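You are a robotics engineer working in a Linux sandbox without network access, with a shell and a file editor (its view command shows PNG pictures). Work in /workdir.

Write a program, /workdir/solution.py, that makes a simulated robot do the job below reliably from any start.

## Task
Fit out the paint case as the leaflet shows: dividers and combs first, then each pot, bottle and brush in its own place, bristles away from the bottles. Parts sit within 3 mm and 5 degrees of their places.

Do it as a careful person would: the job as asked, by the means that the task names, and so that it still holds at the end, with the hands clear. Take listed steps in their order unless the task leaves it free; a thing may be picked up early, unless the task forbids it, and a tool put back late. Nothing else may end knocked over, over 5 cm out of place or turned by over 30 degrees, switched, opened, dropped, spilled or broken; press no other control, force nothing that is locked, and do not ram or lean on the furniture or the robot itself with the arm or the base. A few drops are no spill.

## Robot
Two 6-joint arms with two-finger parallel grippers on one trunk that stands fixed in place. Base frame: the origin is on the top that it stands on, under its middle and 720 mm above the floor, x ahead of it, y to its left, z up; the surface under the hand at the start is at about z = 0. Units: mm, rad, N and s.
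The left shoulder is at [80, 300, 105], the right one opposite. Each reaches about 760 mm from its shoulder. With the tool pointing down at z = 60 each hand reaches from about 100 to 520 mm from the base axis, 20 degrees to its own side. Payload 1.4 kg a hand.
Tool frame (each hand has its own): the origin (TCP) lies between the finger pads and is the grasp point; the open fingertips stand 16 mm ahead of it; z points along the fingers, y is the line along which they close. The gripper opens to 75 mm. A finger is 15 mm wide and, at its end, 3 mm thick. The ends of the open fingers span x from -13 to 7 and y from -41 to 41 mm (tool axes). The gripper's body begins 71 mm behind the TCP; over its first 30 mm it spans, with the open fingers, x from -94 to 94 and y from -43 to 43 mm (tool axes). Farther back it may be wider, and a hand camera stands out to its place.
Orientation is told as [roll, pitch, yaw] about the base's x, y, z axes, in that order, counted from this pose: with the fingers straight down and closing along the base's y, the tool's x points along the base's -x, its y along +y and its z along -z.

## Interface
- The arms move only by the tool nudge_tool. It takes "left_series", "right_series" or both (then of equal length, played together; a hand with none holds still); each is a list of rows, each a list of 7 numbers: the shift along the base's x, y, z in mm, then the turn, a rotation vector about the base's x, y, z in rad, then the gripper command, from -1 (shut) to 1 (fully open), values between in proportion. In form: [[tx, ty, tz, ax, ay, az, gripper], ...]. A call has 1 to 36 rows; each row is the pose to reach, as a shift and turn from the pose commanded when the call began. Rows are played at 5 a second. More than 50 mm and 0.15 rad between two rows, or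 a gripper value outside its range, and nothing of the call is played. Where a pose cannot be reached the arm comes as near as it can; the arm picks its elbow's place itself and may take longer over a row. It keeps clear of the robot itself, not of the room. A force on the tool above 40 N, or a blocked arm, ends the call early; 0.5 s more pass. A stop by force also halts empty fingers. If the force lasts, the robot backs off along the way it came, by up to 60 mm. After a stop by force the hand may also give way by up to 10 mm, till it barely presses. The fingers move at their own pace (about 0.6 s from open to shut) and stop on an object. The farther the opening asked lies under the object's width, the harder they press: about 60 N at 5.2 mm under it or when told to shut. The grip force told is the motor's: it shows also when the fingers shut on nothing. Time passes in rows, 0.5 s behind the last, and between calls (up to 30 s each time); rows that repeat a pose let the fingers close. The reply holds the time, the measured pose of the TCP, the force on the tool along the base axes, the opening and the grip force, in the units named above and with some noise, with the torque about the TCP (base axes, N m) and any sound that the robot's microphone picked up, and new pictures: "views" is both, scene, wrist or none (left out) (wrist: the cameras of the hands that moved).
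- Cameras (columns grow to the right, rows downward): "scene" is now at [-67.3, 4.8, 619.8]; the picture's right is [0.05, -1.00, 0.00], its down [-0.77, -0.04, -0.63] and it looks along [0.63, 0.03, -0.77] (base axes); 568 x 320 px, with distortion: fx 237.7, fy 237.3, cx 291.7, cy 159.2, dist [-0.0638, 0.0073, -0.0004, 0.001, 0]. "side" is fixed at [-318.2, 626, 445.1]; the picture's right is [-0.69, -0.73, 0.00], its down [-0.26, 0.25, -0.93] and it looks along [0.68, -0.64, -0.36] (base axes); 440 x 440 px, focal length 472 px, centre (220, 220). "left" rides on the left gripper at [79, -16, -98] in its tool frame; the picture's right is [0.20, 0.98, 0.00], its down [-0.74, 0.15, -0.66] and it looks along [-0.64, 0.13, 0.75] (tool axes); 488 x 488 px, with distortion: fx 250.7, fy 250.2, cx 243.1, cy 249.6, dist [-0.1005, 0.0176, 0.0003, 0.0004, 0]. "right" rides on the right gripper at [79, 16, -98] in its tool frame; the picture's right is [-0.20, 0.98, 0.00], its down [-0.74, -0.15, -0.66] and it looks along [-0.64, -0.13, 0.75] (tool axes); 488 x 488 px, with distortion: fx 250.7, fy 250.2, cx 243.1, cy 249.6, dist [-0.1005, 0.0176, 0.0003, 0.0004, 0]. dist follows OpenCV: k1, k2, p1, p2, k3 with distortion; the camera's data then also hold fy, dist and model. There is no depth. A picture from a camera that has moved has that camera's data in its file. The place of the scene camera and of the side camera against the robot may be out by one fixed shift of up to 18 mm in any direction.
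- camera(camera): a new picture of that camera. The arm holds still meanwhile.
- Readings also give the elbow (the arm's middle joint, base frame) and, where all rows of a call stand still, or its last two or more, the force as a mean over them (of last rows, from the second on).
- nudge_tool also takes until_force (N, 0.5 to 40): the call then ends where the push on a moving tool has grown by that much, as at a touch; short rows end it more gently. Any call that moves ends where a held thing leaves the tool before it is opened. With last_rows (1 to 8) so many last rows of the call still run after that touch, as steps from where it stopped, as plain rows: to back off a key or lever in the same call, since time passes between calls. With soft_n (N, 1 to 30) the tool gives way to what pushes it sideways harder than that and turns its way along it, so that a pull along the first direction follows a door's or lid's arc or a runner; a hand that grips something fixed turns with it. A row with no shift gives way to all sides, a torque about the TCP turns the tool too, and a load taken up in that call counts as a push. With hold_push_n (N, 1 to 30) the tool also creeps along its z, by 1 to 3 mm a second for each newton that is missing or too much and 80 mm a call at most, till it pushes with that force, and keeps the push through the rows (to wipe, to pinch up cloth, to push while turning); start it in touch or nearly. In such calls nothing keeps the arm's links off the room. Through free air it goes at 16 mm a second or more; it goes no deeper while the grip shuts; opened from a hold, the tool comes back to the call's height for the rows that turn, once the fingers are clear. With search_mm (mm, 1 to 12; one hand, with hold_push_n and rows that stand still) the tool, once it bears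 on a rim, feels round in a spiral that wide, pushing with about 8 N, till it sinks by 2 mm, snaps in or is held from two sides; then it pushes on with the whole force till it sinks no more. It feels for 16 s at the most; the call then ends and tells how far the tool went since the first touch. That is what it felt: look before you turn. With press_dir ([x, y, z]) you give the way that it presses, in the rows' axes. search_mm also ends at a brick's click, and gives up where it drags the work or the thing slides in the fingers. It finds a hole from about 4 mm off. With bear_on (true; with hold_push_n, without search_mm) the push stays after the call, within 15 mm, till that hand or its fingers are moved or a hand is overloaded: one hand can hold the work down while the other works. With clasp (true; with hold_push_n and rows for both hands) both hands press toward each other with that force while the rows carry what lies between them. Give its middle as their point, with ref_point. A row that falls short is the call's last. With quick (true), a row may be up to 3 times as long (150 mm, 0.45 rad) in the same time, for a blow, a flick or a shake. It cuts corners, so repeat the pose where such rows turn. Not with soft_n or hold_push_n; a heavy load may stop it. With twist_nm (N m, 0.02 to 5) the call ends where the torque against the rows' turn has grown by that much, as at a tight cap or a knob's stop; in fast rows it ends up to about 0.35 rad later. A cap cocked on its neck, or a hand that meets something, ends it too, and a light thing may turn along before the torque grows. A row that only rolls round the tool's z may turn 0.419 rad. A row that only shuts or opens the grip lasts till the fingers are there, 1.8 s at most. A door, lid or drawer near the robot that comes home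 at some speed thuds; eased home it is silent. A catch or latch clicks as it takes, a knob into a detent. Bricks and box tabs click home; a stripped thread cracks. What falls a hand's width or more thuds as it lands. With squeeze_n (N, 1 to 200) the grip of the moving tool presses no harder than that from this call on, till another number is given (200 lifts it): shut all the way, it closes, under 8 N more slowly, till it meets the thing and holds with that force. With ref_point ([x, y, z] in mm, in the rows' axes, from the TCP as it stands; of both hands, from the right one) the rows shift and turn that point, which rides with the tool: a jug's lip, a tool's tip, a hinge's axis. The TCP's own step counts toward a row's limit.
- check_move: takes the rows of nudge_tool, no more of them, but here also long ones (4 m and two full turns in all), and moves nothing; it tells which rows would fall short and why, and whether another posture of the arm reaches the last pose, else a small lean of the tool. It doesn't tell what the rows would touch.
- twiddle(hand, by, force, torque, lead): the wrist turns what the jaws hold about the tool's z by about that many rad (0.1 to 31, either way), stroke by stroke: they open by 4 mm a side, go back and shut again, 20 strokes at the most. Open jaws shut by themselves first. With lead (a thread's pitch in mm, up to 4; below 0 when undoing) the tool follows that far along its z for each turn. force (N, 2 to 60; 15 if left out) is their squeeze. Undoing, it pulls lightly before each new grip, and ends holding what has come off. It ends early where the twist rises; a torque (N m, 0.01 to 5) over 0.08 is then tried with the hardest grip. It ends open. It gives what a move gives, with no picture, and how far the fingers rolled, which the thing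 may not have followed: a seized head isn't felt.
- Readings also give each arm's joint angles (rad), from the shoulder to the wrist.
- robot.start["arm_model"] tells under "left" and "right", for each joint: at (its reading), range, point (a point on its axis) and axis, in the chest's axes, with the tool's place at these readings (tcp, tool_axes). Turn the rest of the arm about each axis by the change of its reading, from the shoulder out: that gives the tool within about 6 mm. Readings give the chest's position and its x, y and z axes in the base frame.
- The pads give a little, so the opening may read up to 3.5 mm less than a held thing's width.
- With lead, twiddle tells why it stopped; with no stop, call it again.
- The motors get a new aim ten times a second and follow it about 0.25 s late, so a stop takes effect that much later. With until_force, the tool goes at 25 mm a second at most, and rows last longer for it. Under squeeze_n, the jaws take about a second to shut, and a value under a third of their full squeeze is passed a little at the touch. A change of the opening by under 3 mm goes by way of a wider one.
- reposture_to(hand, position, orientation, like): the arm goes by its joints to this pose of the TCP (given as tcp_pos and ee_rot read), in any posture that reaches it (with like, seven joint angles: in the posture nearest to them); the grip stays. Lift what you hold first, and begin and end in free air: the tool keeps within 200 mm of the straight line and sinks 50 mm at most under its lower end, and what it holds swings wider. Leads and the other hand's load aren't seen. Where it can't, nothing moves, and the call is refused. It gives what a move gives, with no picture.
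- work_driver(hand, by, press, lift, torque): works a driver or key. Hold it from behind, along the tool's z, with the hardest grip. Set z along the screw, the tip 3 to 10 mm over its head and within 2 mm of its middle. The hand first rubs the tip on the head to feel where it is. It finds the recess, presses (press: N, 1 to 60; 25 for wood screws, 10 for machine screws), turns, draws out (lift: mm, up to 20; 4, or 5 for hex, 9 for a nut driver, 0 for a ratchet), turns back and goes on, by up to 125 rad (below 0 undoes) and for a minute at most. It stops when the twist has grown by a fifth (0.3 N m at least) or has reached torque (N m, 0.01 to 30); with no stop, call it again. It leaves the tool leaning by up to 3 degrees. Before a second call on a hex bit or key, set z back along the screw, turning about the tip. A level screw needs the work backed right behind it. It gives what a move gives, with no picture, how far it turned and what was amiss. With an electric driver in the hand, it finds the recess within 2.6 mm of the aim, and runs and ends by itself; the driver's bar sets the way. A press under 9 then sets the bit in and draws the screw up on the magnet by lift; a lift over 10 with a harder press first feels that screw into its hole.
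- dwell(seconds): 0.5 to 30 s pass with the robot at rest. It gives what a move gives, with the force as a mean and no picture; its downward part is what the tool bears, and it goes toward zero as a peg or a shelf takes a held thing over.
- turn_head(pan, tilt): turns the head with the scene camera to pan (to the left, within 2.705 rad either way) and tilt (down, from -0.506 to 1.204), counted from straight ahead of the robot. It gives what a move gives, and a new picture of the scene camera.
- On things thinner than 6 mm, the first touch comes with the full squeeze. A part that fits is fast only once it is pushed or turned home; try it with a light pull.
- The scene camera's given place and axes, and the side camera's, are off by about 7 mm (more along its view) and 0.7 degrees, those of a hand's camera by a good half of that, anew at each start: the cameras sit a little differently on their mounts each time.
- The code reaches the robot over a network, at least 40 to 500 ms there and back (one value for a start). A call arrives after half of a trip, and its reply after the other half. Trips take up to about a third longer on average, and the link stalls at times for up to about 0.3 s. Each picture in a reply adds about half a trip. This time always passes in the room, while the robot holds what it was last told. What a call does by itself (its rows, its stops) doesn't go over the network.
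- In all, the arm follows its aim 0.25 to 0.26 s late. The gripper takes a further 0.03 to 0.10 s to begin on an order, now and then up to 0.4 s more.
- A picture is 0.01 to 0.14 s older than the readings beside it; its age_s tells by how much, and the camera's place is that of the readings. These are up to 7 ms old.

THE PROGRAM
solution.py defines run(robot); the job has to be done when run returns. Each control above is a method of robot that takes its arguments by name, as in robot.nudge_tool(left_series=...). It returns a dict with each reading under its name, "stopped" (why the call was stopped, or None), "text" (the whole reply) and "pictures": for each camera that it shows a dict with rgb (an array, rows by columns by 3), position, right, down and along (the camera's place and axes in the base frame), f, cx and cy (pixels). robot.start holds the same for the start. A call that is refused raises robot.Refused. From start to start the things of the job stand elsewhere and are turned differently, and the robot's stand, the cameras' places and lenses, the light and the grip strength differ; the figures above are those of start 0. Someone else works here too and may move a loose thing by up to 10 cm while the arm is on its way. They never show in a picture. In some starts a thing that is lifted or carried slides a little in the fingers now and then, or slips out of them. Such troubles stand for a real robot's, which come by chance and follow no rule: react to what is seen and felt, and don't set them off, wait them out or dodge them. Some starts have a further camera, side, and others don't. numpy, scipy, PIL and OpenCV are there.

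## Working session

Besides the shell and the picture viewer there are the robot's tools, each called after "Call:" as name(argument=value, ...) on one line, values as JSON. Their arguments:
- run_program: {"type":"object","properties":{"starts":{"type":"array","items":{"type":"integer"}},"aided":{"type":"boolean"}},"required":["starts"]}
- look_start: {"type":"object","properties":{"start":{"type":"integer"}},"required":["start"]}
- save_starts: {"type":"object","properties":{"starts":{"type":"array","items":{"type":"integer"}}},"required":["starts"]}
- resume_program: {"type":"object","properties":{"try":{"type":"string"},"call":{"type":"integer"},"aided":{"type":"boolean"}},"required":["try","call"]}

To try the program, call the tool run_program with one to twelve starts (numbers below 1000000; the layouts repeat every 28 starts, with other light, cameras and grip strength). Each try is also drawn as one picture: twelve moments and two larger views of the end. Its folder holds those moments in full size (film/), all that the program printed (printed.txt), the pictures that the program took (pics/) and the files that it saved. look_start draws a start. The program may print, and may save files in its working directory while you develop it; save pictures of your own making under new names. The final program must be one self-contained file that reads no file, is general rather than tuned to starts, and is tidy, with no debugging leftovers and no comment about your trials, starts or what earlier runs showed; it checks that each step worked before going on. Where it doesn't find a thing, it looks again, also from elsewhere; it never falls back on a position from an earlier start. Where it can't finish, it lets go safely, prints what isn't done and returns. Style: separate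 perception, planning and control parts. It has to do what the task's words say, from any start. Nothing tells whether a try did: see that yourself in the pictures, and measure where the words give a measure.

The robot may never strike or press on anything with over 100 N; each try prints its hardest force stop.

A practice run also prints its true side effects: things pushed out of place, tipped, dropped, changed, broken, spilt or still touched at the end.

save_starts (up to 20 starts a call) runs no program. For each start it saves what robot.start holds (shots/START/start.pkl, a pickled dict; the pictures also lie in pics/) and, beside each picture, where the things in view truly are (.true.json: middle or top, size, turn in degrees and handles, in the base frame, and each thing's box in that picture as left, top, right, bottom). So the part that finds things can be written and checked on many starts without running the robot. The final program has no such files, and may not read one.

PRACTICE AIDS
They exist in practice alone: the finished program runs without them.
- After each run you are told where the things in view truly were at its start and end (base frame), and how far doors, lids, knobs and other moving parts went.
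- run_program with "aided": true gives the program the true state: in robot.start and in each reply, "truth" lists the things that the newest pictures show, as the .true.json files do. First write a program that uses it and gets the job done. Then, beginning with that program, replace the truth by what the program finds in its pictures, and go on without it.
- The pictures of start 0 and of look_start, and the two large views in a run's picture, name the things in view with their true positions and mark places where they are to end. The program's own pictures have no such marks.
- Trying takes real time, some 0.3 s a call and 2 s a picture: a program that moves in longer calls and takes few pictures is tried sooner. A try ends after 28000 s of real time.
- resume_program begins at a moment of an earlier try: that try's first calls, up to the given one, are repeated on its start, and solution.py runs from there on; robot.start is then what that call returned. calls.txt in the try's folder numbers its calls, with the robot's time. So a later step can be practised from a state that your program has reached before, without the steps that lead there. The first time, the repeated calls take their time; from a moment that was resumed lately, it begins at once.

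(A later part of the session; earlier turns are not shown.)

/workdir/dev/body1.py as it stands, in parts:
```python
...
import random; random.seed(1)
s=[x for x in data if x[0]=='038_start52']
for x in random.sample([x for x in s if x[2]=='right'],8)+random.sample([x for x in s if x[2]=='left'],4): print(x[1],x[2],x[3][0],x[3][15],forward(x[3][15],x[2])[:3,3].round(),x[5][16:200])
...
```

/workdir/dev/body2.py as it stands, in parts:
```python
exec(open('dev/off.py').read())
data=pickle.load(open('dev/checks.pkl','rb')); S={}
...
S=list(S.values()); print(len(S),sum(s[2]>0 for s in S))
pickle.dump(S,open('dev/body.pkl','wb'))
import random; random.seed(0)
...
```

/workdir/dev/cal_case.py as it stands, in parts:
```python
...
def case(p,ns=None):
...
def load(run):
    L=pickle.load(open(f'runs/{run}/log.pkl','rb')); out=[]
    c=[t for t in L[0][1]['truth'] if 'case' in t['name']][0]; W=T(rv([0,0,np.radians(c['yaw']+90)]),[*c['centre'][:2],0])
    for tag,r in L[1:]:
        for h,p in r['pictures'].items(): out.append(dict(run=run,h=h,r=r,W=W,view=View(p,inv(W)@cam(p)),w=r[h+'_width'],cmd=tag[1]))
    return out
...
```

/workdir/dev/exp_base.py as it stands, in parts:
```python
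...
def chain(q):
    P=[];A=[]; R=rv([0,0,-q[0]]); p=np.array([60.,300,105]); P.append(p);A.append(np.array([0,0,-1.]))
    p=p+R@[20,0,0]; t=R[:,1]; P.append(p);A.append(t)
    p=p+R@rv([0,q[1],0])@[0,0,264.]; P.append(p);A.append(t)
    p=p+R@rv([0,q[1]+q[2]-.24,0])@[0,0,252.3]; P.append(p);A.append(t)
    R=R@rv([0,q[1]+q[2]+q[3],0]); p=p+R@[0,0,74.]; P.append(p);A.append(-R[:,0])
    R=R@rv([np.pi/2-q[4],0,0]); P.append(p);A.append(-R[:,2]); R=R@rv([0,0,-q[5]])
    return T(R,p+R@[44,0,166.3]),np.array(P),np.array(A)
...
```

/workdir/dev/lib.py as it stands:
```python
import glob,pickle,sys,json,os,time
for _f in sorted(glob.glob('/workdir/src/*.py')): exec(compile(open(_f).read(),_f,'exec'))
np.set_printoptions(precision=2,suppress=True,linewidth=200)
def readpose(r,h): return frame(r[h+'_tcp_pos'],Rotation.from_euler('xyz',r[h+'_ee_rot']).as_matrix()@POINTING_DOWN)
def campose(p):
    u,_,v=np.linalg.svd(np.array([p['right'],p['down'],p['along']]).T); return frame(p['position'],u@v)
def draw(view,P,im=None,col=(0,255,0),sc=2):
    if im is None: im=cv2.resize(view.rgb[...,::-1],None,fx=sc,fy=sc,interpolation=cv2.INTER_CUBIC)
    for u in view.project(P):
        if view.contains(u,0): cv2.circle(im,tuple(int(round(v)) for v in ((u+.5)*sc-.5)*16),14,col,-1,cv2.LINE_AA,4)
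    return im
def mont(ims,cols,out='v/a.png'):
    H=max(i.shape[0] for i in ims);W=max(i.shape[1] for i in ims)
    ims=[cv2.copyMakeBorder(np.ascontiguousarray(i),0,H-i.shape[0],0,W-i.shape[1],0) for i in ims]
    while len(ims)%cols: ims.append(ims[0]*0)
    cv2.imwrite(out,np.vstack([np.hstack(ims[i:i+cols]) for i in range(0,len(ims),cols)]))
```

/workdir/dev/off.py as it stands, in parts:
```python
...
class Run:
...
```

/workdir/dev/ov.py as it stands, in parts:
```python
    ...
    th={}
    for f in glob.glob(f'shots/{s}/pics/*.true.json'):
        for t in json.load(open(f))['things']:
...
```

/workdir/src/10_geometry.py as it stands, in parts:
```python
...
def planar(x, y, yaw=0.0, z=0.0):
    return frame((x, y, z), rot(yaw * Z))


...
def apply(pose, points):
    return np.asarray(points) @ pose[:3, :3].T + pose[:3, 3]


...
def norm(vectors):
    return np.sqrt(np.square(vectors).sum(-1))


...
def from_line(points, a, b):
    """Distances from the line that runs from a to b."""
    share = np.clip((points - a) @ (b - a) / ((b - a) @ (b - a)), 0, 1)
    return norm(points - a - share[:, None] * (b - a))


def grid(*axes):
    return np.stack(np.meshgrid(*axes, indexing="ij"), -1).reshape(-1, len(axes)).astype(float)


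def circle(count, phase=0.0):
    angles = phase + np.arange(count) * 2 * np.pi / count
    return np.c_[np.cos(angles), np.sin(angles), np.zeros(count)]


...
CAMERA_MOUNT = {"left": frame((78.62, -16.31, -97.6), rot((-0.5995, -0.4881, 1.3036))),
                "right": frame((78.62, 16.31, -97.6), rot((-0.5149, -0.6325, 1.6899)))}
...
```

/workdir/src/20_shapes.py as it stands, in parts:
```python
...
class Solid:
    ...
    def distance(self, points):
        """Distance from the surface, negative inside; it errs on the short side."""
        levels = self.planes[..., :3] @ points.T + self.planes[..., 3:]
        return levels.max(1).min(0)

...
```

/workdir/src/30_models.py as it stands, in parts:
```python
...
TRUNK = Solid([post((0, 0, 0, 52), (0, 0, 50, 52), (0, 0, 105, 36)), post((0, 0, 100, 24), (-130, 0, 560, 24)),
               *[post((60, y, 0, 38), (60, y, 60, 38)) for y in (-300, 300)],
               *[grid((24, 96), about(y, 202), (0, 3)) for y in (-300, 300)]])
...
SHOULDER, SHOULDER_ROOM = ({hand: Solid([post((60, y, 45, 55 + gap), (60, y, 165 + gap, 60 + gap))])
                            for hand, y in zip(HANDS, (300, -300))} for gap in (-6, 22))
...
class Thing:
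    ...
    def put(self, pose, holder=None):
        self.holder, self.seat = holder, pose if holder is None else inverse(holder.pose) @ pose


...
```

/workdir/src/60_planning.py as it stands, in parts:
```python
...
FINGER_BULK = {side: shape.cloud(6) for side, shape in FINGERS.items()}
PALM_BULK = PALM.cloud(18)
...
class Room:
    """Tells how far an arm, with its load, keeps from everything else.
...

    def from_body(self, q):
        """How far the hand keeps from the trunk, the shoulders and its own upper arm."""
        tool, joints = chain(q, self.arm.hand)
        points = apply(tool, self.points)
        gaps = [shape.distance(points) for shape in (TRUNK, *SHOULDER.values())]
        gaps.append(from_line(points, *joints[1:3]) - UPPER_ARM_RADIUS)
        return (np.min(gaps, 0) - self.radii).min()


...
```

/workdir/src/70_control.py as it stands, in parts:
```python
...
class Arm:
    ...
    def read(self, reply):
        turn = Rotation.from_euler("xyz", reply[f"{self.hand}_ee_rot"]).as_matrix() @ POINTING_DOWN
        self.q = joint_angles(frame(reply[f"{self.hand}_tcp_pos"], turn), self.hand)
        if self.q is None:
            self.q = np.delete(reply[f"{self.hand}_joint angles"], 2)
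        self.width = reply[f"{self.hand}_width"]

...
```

```bash
cd /workdir && cat > dev/body3.py <<'E'
exec(open('dev/off.py').read())
S=pickle.load(open('dev/body.pkl','rb'))
im=np.full((600,1500,3),255,np.uint8)
for h,q,m in sorted(S,key=lambda s:-s[2]):
    T,J=chain(q,h); p=T[:3,3]
    own=(p[1]>0)==(h=='left')
    if 100<abs(p[1])<250 and -40<p[0]<200 and p[2]<110:
        cv2.circle(im,(int((p[0]+40)*3)+750*own,int((abs(p[1])-100)*4)),2,(0,160,0) if m==0 else (0,0,255) if m<6 else (150,150,255),-1)
for y in range(100,250,10): cv2.putText(im,str(y),(0,(y-100)*4+4),0,.4,(0,0,0))
for x in range(-40,200,20):
    for o in (0,750): cv2.putText(im,str(x),((x+40)*3+o,590),0,.4,(0,0,0))
cv2.imwrite('v/a.png',im)
import json
for s in range(28):
    seen={}
    for f in glob.glob(f'shots/{s}/pics/*.true.json')+glob.glob(f'shots/{s}/*.true.json'):
        t=json.load(open(f)); t=t if isinstance(t,list) else t.get('things',t.get('truth'))
        for x in t:
            c=x.get('centre') or x.get('middle')
            if c and np.hypot(c[0]-60,abs(c[1])-300)<175: seen[x['name'],tuple(c)]=1
    if seen: print(s,list(seen))
E
OMP_NUM_THREADS=1 python dev/body3.py
```

```text
0 [('red paint pot', (178.0, -274.0, 28.0)), ('orange paint pot', (167.0, -374.0, 28.0)), ('blue paint pot', (126.0, -194.0, 28.0))]
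1 [('long divider', (197.0, 239.0, 20.0)), ('red paint pot', (129.0, 173.0, 28.0))]
2 [('brush comb', (229.0, 291.0, 15.0))]
3 [('oil bottle', (222.0, -307.0, 37.0))]
4 [('brush comb', (183.0, 308.0, 15.0)), ('blue paint pot', (42.0, -164.0, 28.0)), ('oil bottle', (12.0, 147.0, 37.0))]
5 [('long divider', (183.0, 232.0, 20.0)), ('red paint pot', (77.0, 136.0, 28.0))]
6 [('yellow paint pot', (36.0, -130.0, 28.0))]
7 [('brush comb', (80.0, 135.0, 15.0))]
8 [('purple paint pot', (136.0, -149.0, 28.0))]
9 [('long divider', (180.0, 386.0, 20.0)), ('green paint pot', (163.0, 179.0, 28.0)), ('purple paint pot', (122.0, 409.0, 28.0))]
10 [('brush comb', (172.0, -407.0, 15.0)), ('blue paint pot', (44.0, -127.0, 28.0)), ('oil bottle', (179.0, -262.0, 37.0))]
11 [('long divider', (183.0, -204.0, 20.0)), ('orange paint pot', (150.0, -443.0, 28.0)), ('yellow paint pot', (108.0, -150.0, 28.0))]
12 [('green paint pot', (171.0, -240.0, 28.0)), ('blue paint pot', (164.0, -328.0, 28.0))]
13 [('brush comb', (227.0, 328.0, 15.0)), ('red paint pot', (142.0, -200.0, 28.0))]
14 [('green paint pot', (163.0, -170.0, 28.0)), ('purple paint pot', (174.0, -304.0, 28.0))]
15 [('long divider', (167.0, 206.0, 20.0)), ('orange paint pot', (66.0, 153.0, 28.0))]
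16 [('red paint pot', (64.0, -150.0, 28.0))]
17 [('blue paint pot', (204.0, -202.0, 28.0))]
18 [('long divider', (204.0, 201.0, 20.0)), ('brush comb', (124.0, 183.0, 15.0)), ('blue paint pot', (108.0, -163.0, 28.0))]
19 [('long divider', (152.0, 206.0, 20.0)), ('blue paint pot', (64.0, 153.0, 28.0))]
20 [('oil bottle', (149.0, -275.0, 37.0))]
21 [('long divider', (190.0, 184.0, 20.0)), ('brush comb', (86.0, 129.0, 15.0)), ('yellow paint pot', (91.0, -140.0, 28.0))]
23 [('orange paint pot', (154.0, -279.0, 28.0))]
24 [('long divider', (138.0, 150.0, 20.0)), ('brush comb', (177.0, 247.0, 15.0)), ('red paint pot', (52.0, -150.0, 28.0)), ('orange paint pot', (158.0, -165.0, 28.0)), ('yellow paint pot', (173.0, -240.0, 28.0))]
25 [('orange paint pot', (184.0, -186.0, 28.0)), ('oil bottle', (203.0, -321.0, 37.0))]
26 [('brush comb', (117.0, -138.0, 15.0)), ('green paint pot', (228.0, -315.0, 28.0))]
27 [('brush comb', (222.0, -319.0, 15.0)), ('green paint pot', (126.0, -447.0, 28.0))]
```

View /workdir/v/a.png

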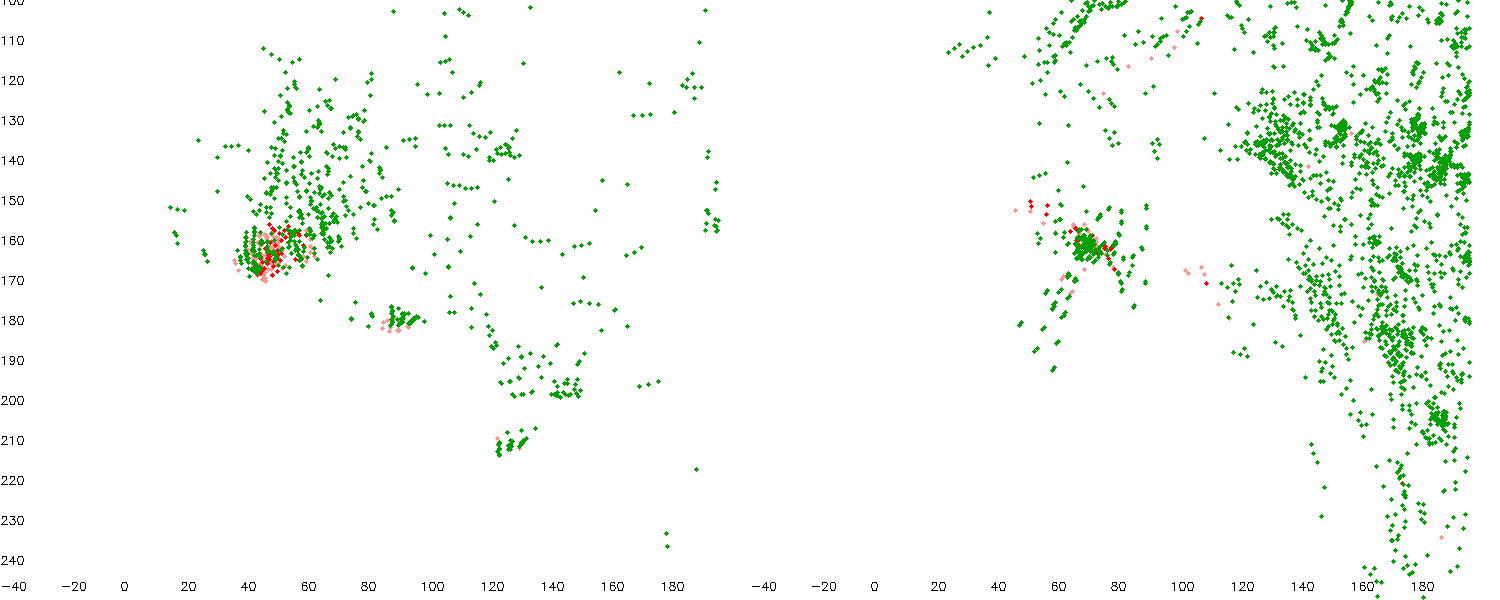

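```bash
cd /workdir && cat > dev/body4.py <<'E'
exec(open('dev/off.py').read())
S=pickle.load(open('dev/body.pkl','rb'))
job=Run('038_start52').job; job.world.case.put(planar(380,0))
rooms={a.hand:Room(job.world,a,50) for a in job.arms}
S=[s for s in S if rooms[s[0]].from_body(s[1])<110 or s[2]>0]
y=np.array([s[2]>0 for s in S]); print(len(S),y.sum())
def boxd(P,lo,hi): return norm(np.maximum(np.maximum(np.array(lo)-P,P-hi),0))
F=collections.defaultdict(list)
fing=np.vstack([p+s*25*Y for s,p in FINGER_BULK.items()]); fing75=np.vstack([p+s*37.5*Y for s,p in FINGER_BULK.items()])
fbox=grid(np.linspace(-52,7,5),(-51,-25,25,51),np.linspace(-62,16,5)); fbox75=grid(np.linspace(-52,7,5),(-63,-37,37,63),np.linspace(-62,16,5))
for h,q,m in S:
    T,J=chain(q,h); cam=CAMERA_MOUNT[h][:3,3]
    for n,P in dict(fing=fing,fing75=fing75,fbox=fbox,fbox75=fbox75,palm=PALM_BULK,cam=cam[None]).items():
        P=apply(T,P); A=P.copy(); A[:,1]=abs(A[:,1])
        for H in (45,62): F[n,'base%d'%H].append(boxd(A,(24,199,0),(96,401,H)).min())
        F[n,'trunk'].append(TRUNK.distance(P).min()); F[n,'sh'].append(min(s.distance(P).min() for s in SHOULDER.values()))
        F[n,'tbox'].append(boxd(P,(-52,-52,0),(52,52,105)).min())
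        F[n,'upper'].append(from_line(P,*J[1:3]).min())
    F['from_body',''].append(rooms[h].from_body(q))
F={k:np.array(v) for k,v in F.items()}
fb=F['from_body','']; print('from_body of refused',np.percentile(fb[y],[0,25,50,75,95,100]))
left=np.ones(len(y),bool)
for it in range(5):
    res=[]
    for k,v in F.items():
        o=np.argsort(v[left]); g=np.cumsum(np.where(y[left][o],1,-.5)); i=g.argmax(); res.append((g[i],k,v[left][o][i],y[left][o][:i+1].sum(),i+1))
    res.sort(key=lambda r:-r[0]); print([(k,round(t,1),int(a),int(b)) for g,k,t,a,b in res[:3]])
    left&=F[res[0][1]]>res[0][2]+.01
print('left',y[left].sum())
E
OMP_NUM_THREADS=1 python dev/body4.py
```

```text
11254 400
from_body of refused [-15.65  23.37  33.02  38.44  44.32  54.09]
[(('fbox', 'base62'), np.float64(0.0), 337, 501), (('fing', 'base45'), np.float64(14.5), 310, 474), (('fing75', 'base62'), np.float64(1.3), 278, 382)]
[(('fing', 'upper'), np.float64(45.5), 18, 26), (('palm', 'upper'), np.float64(45.0), 12, 18), (('fing75', 'upper'), np.float64(36.9), 9, 18)]
[(('palm', 'base62'), np.float64(1.5), 5, 7), (('cam', 'upper'), np.float64(61.8), 6, 11), (('cam', 'trunk'), np.float64(4.9), 2, 2)]
[(('cam', 'upper'), np.float64(61.8), 6, 11), (('cam', 'trunk'), np.float64(4.9), 2, 2), (('from_body', ''), np.float64(-15.6), 2, 2)]
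[(('cam', 'trunk'), np.float64(4.9), 2, 2), (('from_body', ''), np.float64(-15.6), 2, 2), (('palm', 'trunk'), np.float64(-3.1), 2, 3)]
left 32
```

```bash
cd /workdir; wc -l src/*; cat src/80_job.py
```

```text
   190 src/10_geometry.py
   166 src/20_shapes.py
   196 src/30_models.py
   222 src/40_view.py
   346 src/45_locate.py
    69 src/50_calibration.py
   198 src/55_world.py
   543 src/60_planning.py
   175 src/70_control.py
   582 src/80_job.py
    10 src/90_run.py
  2697 total


# =============================================================================
# The job
# =============================================================================

ATTEMPTS = 7
GOOD, TOLERABLE = 1.5, 2.2  # mm from the place; a degree of tilt counts as 0.7 mm


def nearest(poses, pose):
    return min(poses, key=lambda other: norm(difference(other, pose) * (1, 1, 1, 100, 100, 100)))


def parked(arm):
    return norm(arm.q - PARKED) < 0.2


def misfit(error):
    return max(norm(error[:3]), 0.7 * np.degrees(norm(error[3:])))


class Job:
    def __init__(self, robot):
        self.robot, self.world = robot, World()
        self.arms = [Arm(robot, hand) for hand in HANDS]
        self.arms[0].other, self.arms[1].other = self.arms[::-1]

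    # ---- getting about

    def load_of(self, arm):
        return next(iter(self.world.contents(arm)), None)

    def move(self, arm, q, alone=True):
        """Takes an arm to a posture by a clear way. As a rule it is out over the table alone."""
        other, load = arm.other, self.load_of(arm)
        if alone:
            self.park(other)
        room = Room(self.world, arm, arm.opening, load, load and load.seat, other=(other.q, other.width))
        route = plan_route(room, q)
        if route is None:
            raise Trouble(f"there is no clear way for the {arm.hand} arm")
        arm.travel(route)

    def park(self, arm):
        if parked(arm):
            return
        if self.world.case.known:
            self.move(arm, PARKED, alone=False)
        else:
            arm.travel([np.r_[q, TUCKED[1:]] for q in (arm.q[0], -1.6)] + [PARKED])

    def withdraw(self, arm):
        """Takes a hand, with what it still holds, up and out of the work."""
        load = self.load_of(arm)
        if load and arm.width < load.span(load.grip) - 3.6:
            self.note_drop(load)
        elif load:
            height = RIM + 15 - apply(load.pose, load.bulk)[:, 2].min()
            if height > 0:
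                arm.work(raised(arm.pose, height), pace=6)
        if not self.load_of(arm) and (arm.pose[2, 3] < 110 or not (parked(arm) or parked(arm.other))):
            arm.open_to(max(arm.opening, 20))
            arm.back_off(LOOK_BACK)

    def note_drop(self, part):
        """A part that has left the fingers is likeliest in its place, where it came from, or under the hand."""
        print(f"The {part.name} slipped out of the fingers.")
        below, part.tumbled = levelled(part.pose, part.rest), True
        for holder, seat in ((self.world.case, part.place), part.origin, (None, below)):
            part.holder, part.seat, part.sure = holder, seat, False
            if norm(difference(part.pose, below)[:2]) < 25:
                break

    # ---- getting to know the table and the arms

    def survey(self):
        """Looks for the missing things with the head's camera, with the arms out of its sight."""
        for arm in self.arms:
            self.park(arm)
        for pan, tilt in ((0, 1.0), (0.5, 0.95), (-0.5, 0.95)):
            if self.world.missing():
                picture = self.robot.turn_head(pan=pan, tilt=tilt)["pictures"]["scene"]
                view = View(picture, camera_pose(picture))
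                robot = [solid for arm in self.arms for solid in arm.solids(arm.q, arm.width)]
                self.world.survey(view.covered([(TRUNK, SAME), *robot]))

    def views_of(self, points, count, distance=220):
        """Views of some points from well above, from the free hand that is best placed."""
        arms = [arm for arm in self.arms if not self.load_of(arm)]
        arm = min(arms, key=lambda arm: abs(norm(points.mean(0) - arm.base) - 300) + 20 * min(1, -arm.q[0]))
        for q in viewpoints(self.world, arm, points, count, distance):
            arm.opening = FULL_OPENING
            self.move(arm, q)
            yield arm.look()

    def sweep(self, thing, first=(300, 0)):
        """Looks for a thing with the hands' cameras, patch by patch, outward from a point."""
        world = self.world
        right, left = world.area[1]
        for patch in sorted(grid((150, 400), np.arange(right + 120, left, 190)), key=lambda patch: norm(patch - first)):
            points = grid(*(np.linspace(*span, 4) for span in square(patch, 200)), [10])
            if thing.tumbled:
                world.make_out(list(self.views_of(points, 3)), thing, square(patch, 400))
            else:
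                sighting = best_of([world.seek(world.amid(view, thing), thing, world.area)
                                    for view in self.views_of(points, 1)])
                if striking(sighting):
                    world.stand_up(thing, sighting.pose)
            if thing.known:
                note("swept", thing.name, thing.pose[:3, 3])
                return

    def calibrate(self, arm, doubt):
        world, case = self.world, self.world.case
        for _ in range(3):
            shots, sightings = [], []
            for q in viewpoints(world, arm, apply(case.pose, CASE.edge_points[::20]), 6, 230):
                self.move(arm, q)
                shots.append((arm.picture(), arm.q))
            arm.calibration.mount = mount = fit_mount([picture for picture, _ in shots], FULL_OPENING, arm.hand)
            for picture, q in shots:
                tool = arm.calibration.tool(q)
                view = View(picture, tool @ mount, [(gripper_shape(FULL_OPENING), tool)])
                sighting = locate(view, CASE, case.pose, (20, 20, 15, 0.05, 0.05, 0.05))
                if sighting.edges > 0.7:
                    sightings.append((q, inverse(view.pose) @ sighting.pose))
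            while len(sightings) >= 4:
                pose, misfits = arm.calibration.learn(sightings, case.pose, doubt)
                note("calibrated", arm.hand, len(sightings), misfits, arm.calibration.offsets * 57, difference(case.pose, pose)[[0, 1, 5]])
                if misfits.max() < 5:
                    world.correct(pose)
                    case.sure = True
                    return
                del sightings[misfits.argmax()]
            self.park(arm)
            arm.calibration, doubt = Calibration(arm.hand), (15, 15, 0.02)
            case.seat = None
            self.survey()
            if not case.known:
                break
        raise Trouble(f"the {arm.hand} hand's camera doesn't find the case")

    def prepare(self):
        """Finds the case, learns the arms' errors on it, and sees all other things from close by."""
        world = self.world
        for search in (self.survey, self.survey, lambda: self.sweep(world.case)):
            if not world.case.known:
                search()
        if not world.case.known:
            raise Trouble("the case is nowhere to be seen")
        if not world.leaflet.known:  # even so, the arms keep out of the room behind the case
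            world.leaflet.put(planar(*world.case.pose[:2, 3]) @ planar(115, -30))
        first, second = self.arms if world.case.pose[1, 3] > 0 else self.arms[::-1]
        self.calibrate(second, (15, 15, 0.02))
        self.calibrate(first, (2, 2, 0.005))
        checkpoint("calibrated")
        others = [thing for thing in world.standing() if thing not in (world.case, world.leaflet)]
        self.check_on(sorted(others, key=lambda thing: norm(thing.pose[:3, 3] - first.base) if thing.known else np.inf))

    # ---- looking

    def sight(self, view, thing, widely=False):
        """Finds a thing that rests on the table, with what it holds, in a view from a hand."""
        world, view = self.world, self.world.amid(view, thing)
        sighting = locate(view, world.assembly(thing), *at_rest(thing, thing.pose))
        if thing.kind == "pot" and sighting.pose is not None:
            flipped = sighting.pose @ twist(np.r_[0, 0, 0, np.pi * X], thing.shape.middle)
            other_way = locate(view, thing.shape, flipped, IN_PLACE)
            sighting = other_way if other_way.score > sighting.score + 0.2 else sighting
        if convincing(sighting) and not thing.sure and not world.possible(thing, sighting.pose):
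            sighting = NOTHING
        if widely or not convincing(sighting) and not thing.tumbled:
            sighting = best_of([sighting, world.seek(view, thing, square(thing.pose[:2, 3], 300))])
        if convincing(sighting):
            thing.put(nearest(turned(thing, [sighting.pose]), thing.pose))
        return convincing(sighting)

    def locate_held(self, view, part, pose, doubt):
        """The sighting of a part in its holder."""
        holder = self.world.assembly(part.holder, part), part.holder.pose
        return locate(view.behind([holder]), part.shape, pose, doubt)

    def sight_held_by(self, view, part):
        """Finds a part in its holder, whose pose the view has just shown."""
        for doubt in (IN_PLACE if part.holder is self.world.case else IN_SLOT, NEAR_PLACE)[:2 - part.tumbled]:
            sighting = self.locate_held(view, part, part.pose, doubt)
            if convincing(sighting):
                part.put(sighting.pose, part.holder)
                return True
        return False

    def sight_in_hand(self, view, part):
        """Finds the part between the fingers, where it may have slid. The colours behind it would mislead."""
        axes = [0, 2, 1, 3, 5, 4] if part.by_edges(part.grip) else range(6)
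        loosely, tightly = np.take(IN_HAND, axes), np.take(AS_GRIPPED, axes)
        sighting = locate(view, part.shape, part.pose, loosely, tint=0)
        if sighting.pose is not None and misfit(difference(part.pose, sighting.pose)) > 2.8:
            again = [locate(view, part.shape, pose, doubt, tint=0)
                     for pose, doubt in ((part.pose, tightly), (part.pose, loosely), (sighting.pose, loosely))]
            sighting = max([sighting, *again], key=lambda sighting: sighting.edges)
        if sighting.edges > 0.6:
            part.put(sighting.pose, part.holder)
        return sighting.edges > 0.6

    def look_over(self, thing):
        """Looks from well above for a thing near where it should be."""
        world, views = self.world, []
        corners = np.vstack(world.assembly(thing).corner_sets)
        around = apply(thing.pose, corners[thinned(len(corners), 40)])
        for view in self.views_of(around + 80 * thing.tumbled * circle(len(around)), 3):
            views.append(view)
            held = thing.holder and self.sight(view, thing.holder) and self.sight_held_by(view, thing)
            if held or not thing.tumbled and self.sight(view, thing, widely=True):
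                if thing is world.brush_rack:
                    world.sort_brushes(view)
                thing.sure = True
                return True
        if thing.kind:
            before, thing.tumbled = thing.tumbled, True
            thing.sure = world.make_out(views, thing, square(thing.pose[:2, 3], 400))
            thing.tumbled = thing.sure or before
            note("made out", thing.name, thing.sure, apply(thing.pose, thing.shape.middle), thing.pose[:3, 2])
        return thing.sure

    def find(self, thing):
        """Makes sure of a thing: looks for it near where it should be, and then all over the table."""
        before, thing.sure = (thing.holder, thing.seat), False
        if thing.known and self.look_over(thing):
            return
        first = thing.pose[:2, 3] if thing.known else (300, 0)
        for search in (self.survey, self.survey, lambda: self.sweep(thing, first)):
            self.world.forget(thing)
            search()
            if thing.known and self.look_over(thing):
                return
        thing.holder, thing.seat = before
        thing.tumbled = bool(thing.kind)
        self.world.decoys.clear()
        raise Impasse(f"the {thing.name} is nowhere to be seen")

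    def check_on(self, things):
        """Makes sure of things that aren't needed yet."""
        for thing in things:
            try:
                self.find(thing)
            except Trouble as trouble:
                print(f"For now, {trouble}.")

    # ---- picking up and setting down

    def face(self, part):
        """Brings a hand before the part and sees it from there. Gives the plan for its move."""
        world = self.world
        for _ in range(8):
            for thing in (part.holder, part):
                if thing and not thing.sure:
                    self.find(thing)
                    self.check_on(world.touched_by(thing) if thing.tumbled else [])
            base, before = part.holder or part, part.pose
            plan, opening = plan_transfer(world, self.arms, part)
            note("plan", part.name, plan.arm and plan.arm.hand, plan.cost, plan.relay, opening, plan.arm and difference(SAME, plan.grip @ frame(rotation=POINTING_DOWN)))
            if plan.arm is None:
                base.sure = part.sure = False
                raise Impasse(f"the {part.name} is out of reach")
            arm = plan.arm
            arm.opening = opening
            self.move(arm, arm.joints(backed_off(plan.source @ plan.grip, LOOK_BACK)))
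            view = arm.look()
            if not self.sight(view, base) and not base.tumbled:
                base.sure = False
            elif part.holder and not self.sight_held_by(view, part):
                part.sure = False
            else:
                source = nearest(turned(part, [part.pose]), before) @ inverse(before) @ plan.source
                if norm(difference(source, plan.source) * (1, 1, 1, 50, 50, 50)) < 14:
                    if arm.admits(arm.q, arm.joints(source @ plan.grip)):
                        return plan._replace(source=source)
                    note("not admitted", arm.q)
                    arm.snags.append(arm.q)
        raise Trouble(f"the {part.name} can't be made out")

    def take(self, arm, part, pose, grip):
        """Shuts the fingers on a part that has this pose. They draw it to their middle."""
        opening, span = arm.opening, part.span(grip)
        note("at grip", difference(pose @ grip, arm.pose) * DEG)
        arm.open_to(0)
        note("width", arm.width, difference(pose @ grip, arm.pose) * DEG)
        if not -3.6 < arm.width - span < 2:
            arm.open_to(min(opening + max(0, arm.width - span), FULL_OPENING))
            part.sure = not part.tumbled
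            raise Trouble(f"the {part.name} wasn't gripped")
        seat = inverse(arm.pose) @ pose
        part.holder, part.grip, part.tumbled = arm, grip, False
        part.seat = frame(seat[:3, 3] - (apply(seat, grip[:3, 3]) @ Y) * Y, grip[:3, :3].T)

    def pick(self, part):
        plan = self.face(part)
        arm, tool = plan.arm, plan.source @ plan.grip
        tips = apply(tool, np.vstack(gripper_shape(arm.opening).corner_sets))
        above_foot = tips[:, 2].min() - apply(part.pose, part.bulk)[:, 2].min()
        if above_foot < 7 and not part.holder:
            arm.settle(backed_off(tool, 45), raised(tool, 7))
            arm.lower(tool, most=8 if above_foot < 2.5 else 2)
        else:
            arm.settle(backed_off(tool, 45), tool)
        part.origin = part.holder, part.seat
        self.take(arm, part, plan.source, plan.grip)
        if not plan.relay:
            part.place = nearest(turned(part, [part.place]), inverse(self.world.case.pose) @ plan.target)
        arm.glide(raised(arm.pose, LIFT))
        return plan

    def hand_over(self, part, pose, grip):
        """Holds a part out in a pose, and has the other hand take it."""
        giver, taker, opening = part.holder, part.holder.other, part.span(part.grip) + part.gap
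        self.move(giver, giver.joints(pose @ inverse(part.seat)))
        self.sight_in_hand(giver.look(), part)
        taker.opening = part.width + part.gap
        for aside in (0, 30, -30):
            self.move(taker, taker.joints(part.pose @ grip @ frame((0, aside, -LOOK_BACK))), alone=False)
            view = taker.look().behind(giver.solids(giver.q, giver.width))
            sighting = locate(view, part.shape, part.pose, IN_OTHER_HAND, tint=0)
            note("other hand", sighting.edges, sighting.score)
            if sighting.edges > 0.65:
                break
        else:
            raise Trouble(f"the {taker.hand} hand's camera doesn't find the {part.name}")
        tool = sighting.pose @ grip
        taker.settle(backed_off(tool, 45), tool)
        self.take(taker, part, sighting.pose, grip)
        giver.open_to(opening)
        giver.back_off(LOOK_BACK)
        self.reconsider(part)

    def let_go(self, part, pose, holder):
        arm = part.holder
        arm.open_to(part.span(part.grip) + 0.75 * part.gap)
        part.put(pose, holder)
        arm.back_off(LOOK_BACK)

    def set_down(self, part, pose):
        """Brings a held part to rest on the table."""
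        if pose is None:
            raise Trouble(f"there is no room to set the {part.name} down")
        arm = part.holder
        self.move(arm, arm.joints(raised(pose @ inverse(part.seat), LIFT)))
        self.sight_in_hand(arm.look(), part)
        tool = pose @ inverse(part.seat)
        arm.settle(raised(tool, 8), within=(4, 4, 4))
        arm.lower(tool, most=17)
        self.let_go(part, frame((*part.pose[:2, 3], pose[2, 3]), pose[:3, :3]), None)

    # ---- fitting

    def holding(self, part, pose):
        """The tool's pose that gives the held part a pose in the case."""
        return self.world.case.pose @ pose @ inverse(part.seat)

    def line_up(self, part):
        """Holds the part over its place, and sees both in one picture."""
        arm, case, height = part.holder, self.world.case, 0
        for _ in range(4):
            hover = raised(over(part, part.place), height)
            expected = self.holding(part, hover)
            self.move(arm, arm.joints(expected))
            view = arm.look()
            in_hand, case.sure = self.sight_in_hand(view, part), self.sight(view, case)
            if not (in_hand and case.sure):
                height = 30 - height
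            elif norm(difference(expected, self.holding(part, hover))[:3]) < 10:
                return
        raise Trouble(f"the {part.name} can't be lined up with its place")

    def follow(self, part):
        """Sees whether a long part has turned in the fingers, as it does without force where an end is blocked."""
        view, seat = part.holder.look().behind([(CASE, self.world.case.pose)]), part.seat
        if self.sight_in_hand(view, part) and norm(rotvec(part.seat @ inverse(seat))) < 0.02:
            part.seat = seat

    def insert(self, part):
        arm, case = part.holder, self.world.case
        first, *steps = way_in(part, part.place, side_of(arm, case.pose @ part.place))
        start, aside = first.poses[0], planar(*part.trim)
        at_mouth = self.holding(part, aside @ start)
        arm.settle(raised(at_mouth, 10), at_mouth, within=(1.3, 1.3, 3), tries=4)
        note("  over", apply(inverse(case.pose) @ part.pose, first.mark) - apply(start, first.mark))
        for step in steps:
            goal = step.poses[-1]
            for shift in (SAME, *step.shifts):
                poses = step.poses if shift is SAME else (start, *step.poses)
                arm.work(*(self.holding(part, shift @ aside @ pose) for pose in poses))
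                if part.kind == "long":
                    self.follow(part)
                miss = apply(inverse(case.pose) @ part.pose, step.mark) - apply(goal, step.mark)
                note("  step", [s is step for s in steps].index(True), miss, "slack", step.slack, difference(case.pose @ goal, part.pose)[3:] * 57)
                if miss[2] < step.slack:
                    start, aside = goal, between(SAME, shift, 0.6) @ aside
                    break
            else:
                raise Trouble(f"the {part.name} doesn't go in")
        self.bring_home(part, aside)

    def bring_home(self, part, aside):
        """Pushes a tight part down where it went in. A loose one is centred just clear of what it will rest on."""
        arm = part.holder
        home = self.holding(part, (planar(*part.trim) if part.loose else aside) @ part.place)
        if part.kind == "pot":
            arm.settle(raised(home, 1.2), within=(0.9, 1.1, 3), tries=7)
        elif part.kind == "brush":
            home[2, 3] = max(home[2, 3], arm.pose[2, 3])  # it has touched down already
            arm.settle(raised(home, 1.2), within=(4, 0.7, 3.5), tries=7)
        else:
            arm.lower(home)
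        height = arm.pose[2, 3] - home[2, 3]
        note("  home", height, difference(self.world.case.pose @ part.place, part.pose) * DEG)
        if height > 6:
            raise Trouble(f"the {part.name} sticks")

    # ---- checking

    def measure(self, view, part):
        """The motion from a part's place to where a view of the case shows it, or None."""
        case = self.world.case
        if not self.sight_held_by(view, part):
            return None
        middle = frame(part.shape.middle)
        error = difference(part.place @ middle, part.seat @ middle)
        if part.loose and abs(error[2]) < 4 and misfit(error) < 7:
            seated = self.locate_held(view, part, case.pose @ part.place, SEATED)
            if seated.edges > 0.5:
                error = difference(part.place @ middle, inverse(case.pose) @ seated.pose @ middle)
        note("  measured", part.name, error * DEG)
        return error

    def view_from_aside(self, arm):
        """A view from a hand that has just let go, from beside where it stands."""
        room, aside = Room(self.world, arm, arm.opening), np.sign(CAMERA_MOUNT[arm.hand][1, 3])
        for shift in (45 * aside, -75 * aside):
            q = arm.calibration.joints(arm.pose @ frame((0, shift, -10)))
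            if strain(q) < np.inf and room.at(q) > 12:
                self.move(arm, q)
                break
        return arm.look()

    def inspect(self, part, views=()):
        """Sees whether a part sits in its place. While that is in doubt, more views are taken."""
        case, errors = self.world.case, []
        part.fitted = False
        for view in itertools.chain(views, self.views_of(apply(case.pose @ part.place, part.bulk), 3, 170)):
            error = self.measure(view, part) if self.sight(view, case) else None
            if error is not None:
                errors.append(error)
                if misfit(np.median(errors, 0)) < GOOD or len(errors) == 3:
                    break
        if not errors:
            part.sure = False
            raise Trouble(f"the {part.name} doesn't show in its place")
        error = np.median(errors, 0)
        note("inspected", part.name, error * DEG)
        if misfit(error) > TOLERABLE:
            if part.loose and misfit(error) < 6:
                part.trim = np.clip(part.trim - 0.4 * error[:2] * (part.round, 1), -3, 3)
            raise Trouble(f"the {part.name} isn't in its place")
        part.seat, part.fitted = part.place, True

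    def review(self):
        """Looks over the whole case. Gives the pots and brushes that may have been disturbed."""
        case = self.world.case
        errors = {part: [] for part in self.world.parts if part.fitted and part.loose}
        for view in self.views_of(apply(case.pose, CASE.edge_points[::20]), 2, 200):
            for part in errors if self.sight(view, case) else ():
                error, part.seat = self.measure(view, part), part.place
                errors[part] += [] if error is None else [error]
        return [part for part, seen in errors.items() if not seen or misfit(np.mean(seen, 0)) > TOLERABLE]

    # ---- the order of work

    def reconsider(self, part):
        """Chooses anew how to stand at the place of a held part; where no stance will do, sets the part down."""
        arm = part.holder
        target = MovePlanner(self.world, [arm], part).fitting(arm, part.grip)[1]
        if target is None:
            self.set_down(part, plan_setting_down(self.world, part))
        else:
            part.place = inverse(self.world.case.pose) @ target

    def attempt(self, part):
        """One try at fitting a part, from wherever it is."""
        world = self.world
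        if not world.case.sure:
            self.find(world.case)
        if part.holder is world.case and part.fitted:
            return self.inspect(part)
        if part.holder in self.arms:
            self.reconsider(part)
        for _ in range(5):
            if part.holder not in self.arms:
                places = world.free_places(part)
                part.place = nearest(places, part.place) if part.holder is world.case else places[0]
                plan = self.pick(part)
                if plan.onward is not None:
                    self.hand_over(part, plan.target, plan.onward)
                elif plan.relay:
                    self.set_down(part, plan.target)
        arm = part.holder
        if arm not in self.arms:
            raise Trouble(f"the {part.name} can't be brought within reach of its place")
        self.line_up(part)
        checkpoint("lined up " + part.name)
        self.insert(part)
        self.let_go(part, world.case.pose @ part.place, world.case)
        self.inspect(part, [self.view_from_aside(arm)])

    def recover(self, regrip):
        """Clears up after a failed try: the hands come out of the work, and may set down what they hold."""
        for arm in self.arms:
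            arm.relax()
            self.withdraw(arm)
        for part in self.world.parts:
            if part.holder in self.arms and regrip:
                self.set_down(part, plan_setting_down(self.world, part))

    def persist(self, step):
        """Carries out a step with empty hands, and begins it anew once or twice if need be."""
        for _ in range(2):
            try:
                return step()
            except Trouble as trouble:
                print(f"Once more, as {trouble}.")
                self.recover(regrip=False)
        return step()

    def fit(self, part):
        """Fits a part, in several tries if need be, and gives their troubles. Some tries begin with a new grip."""
        troubles = []
        while len(troubles) < ATTEMPTS and sum(isinstance(trouble, Impasse) for trouble in troubles) < 2:
            try:
                if troubles:
                    self.recover(regrip=len(troubles) in (2, 4, 6))
                self.attempt(part)
                break
            except (Trouble, self.robot.Refused) as trouble:
                troubles.append(trouble)
                print(f"Try {len(troubles)}: {trouble}.")
                note("TROUBLE", part.name, trouble)
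                for arm in self.arms if part.holder is not self.world.case else ():
                    arm.snags.append(arm.q)
        else:
            part.fitted = False
            self.recover(regrip=True)
        for arm in self.arms:
            arm.snags.clear()
        checkpoint("done " + part.name)
        return troubles

    def work(self):
        """Goes through the leaflet's steps. A step is only begun when the one before is complete."""
        for kinds in (["long"], ["short", "comb"], ["pot", "bottle", "brush"]):
            parts = [part for part in self.world.parts if part.kind in kinds]
            for part in parts * 3:
                if not part.fitted:
                    self.fit(part)
            if not all(part.fitted for part in parts):
                return
        for _ in range(3):
            troubles = [trouble for part in self.persist(self.review) for trouble in self.fit(part)]
            if not troubles:
                return

    def finish(self):
        """Sets down what is still held, takes the hands clear, and tells how things stand."""
        for regrip in (True, True, False):
            try:
                self.recover(regrip)
                for arm in self.arms:
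                    self.park(arm)
                break
            except (Trouble, self.robot.Refused) as trouble:
                print(f"At the end, {trouble}.")
        undone = [part.name for part in self.world.parts if not part.fitted]
        print(f"Not done: {', '.join(undone)}." if undone else "The paint case is fitted out.")
```

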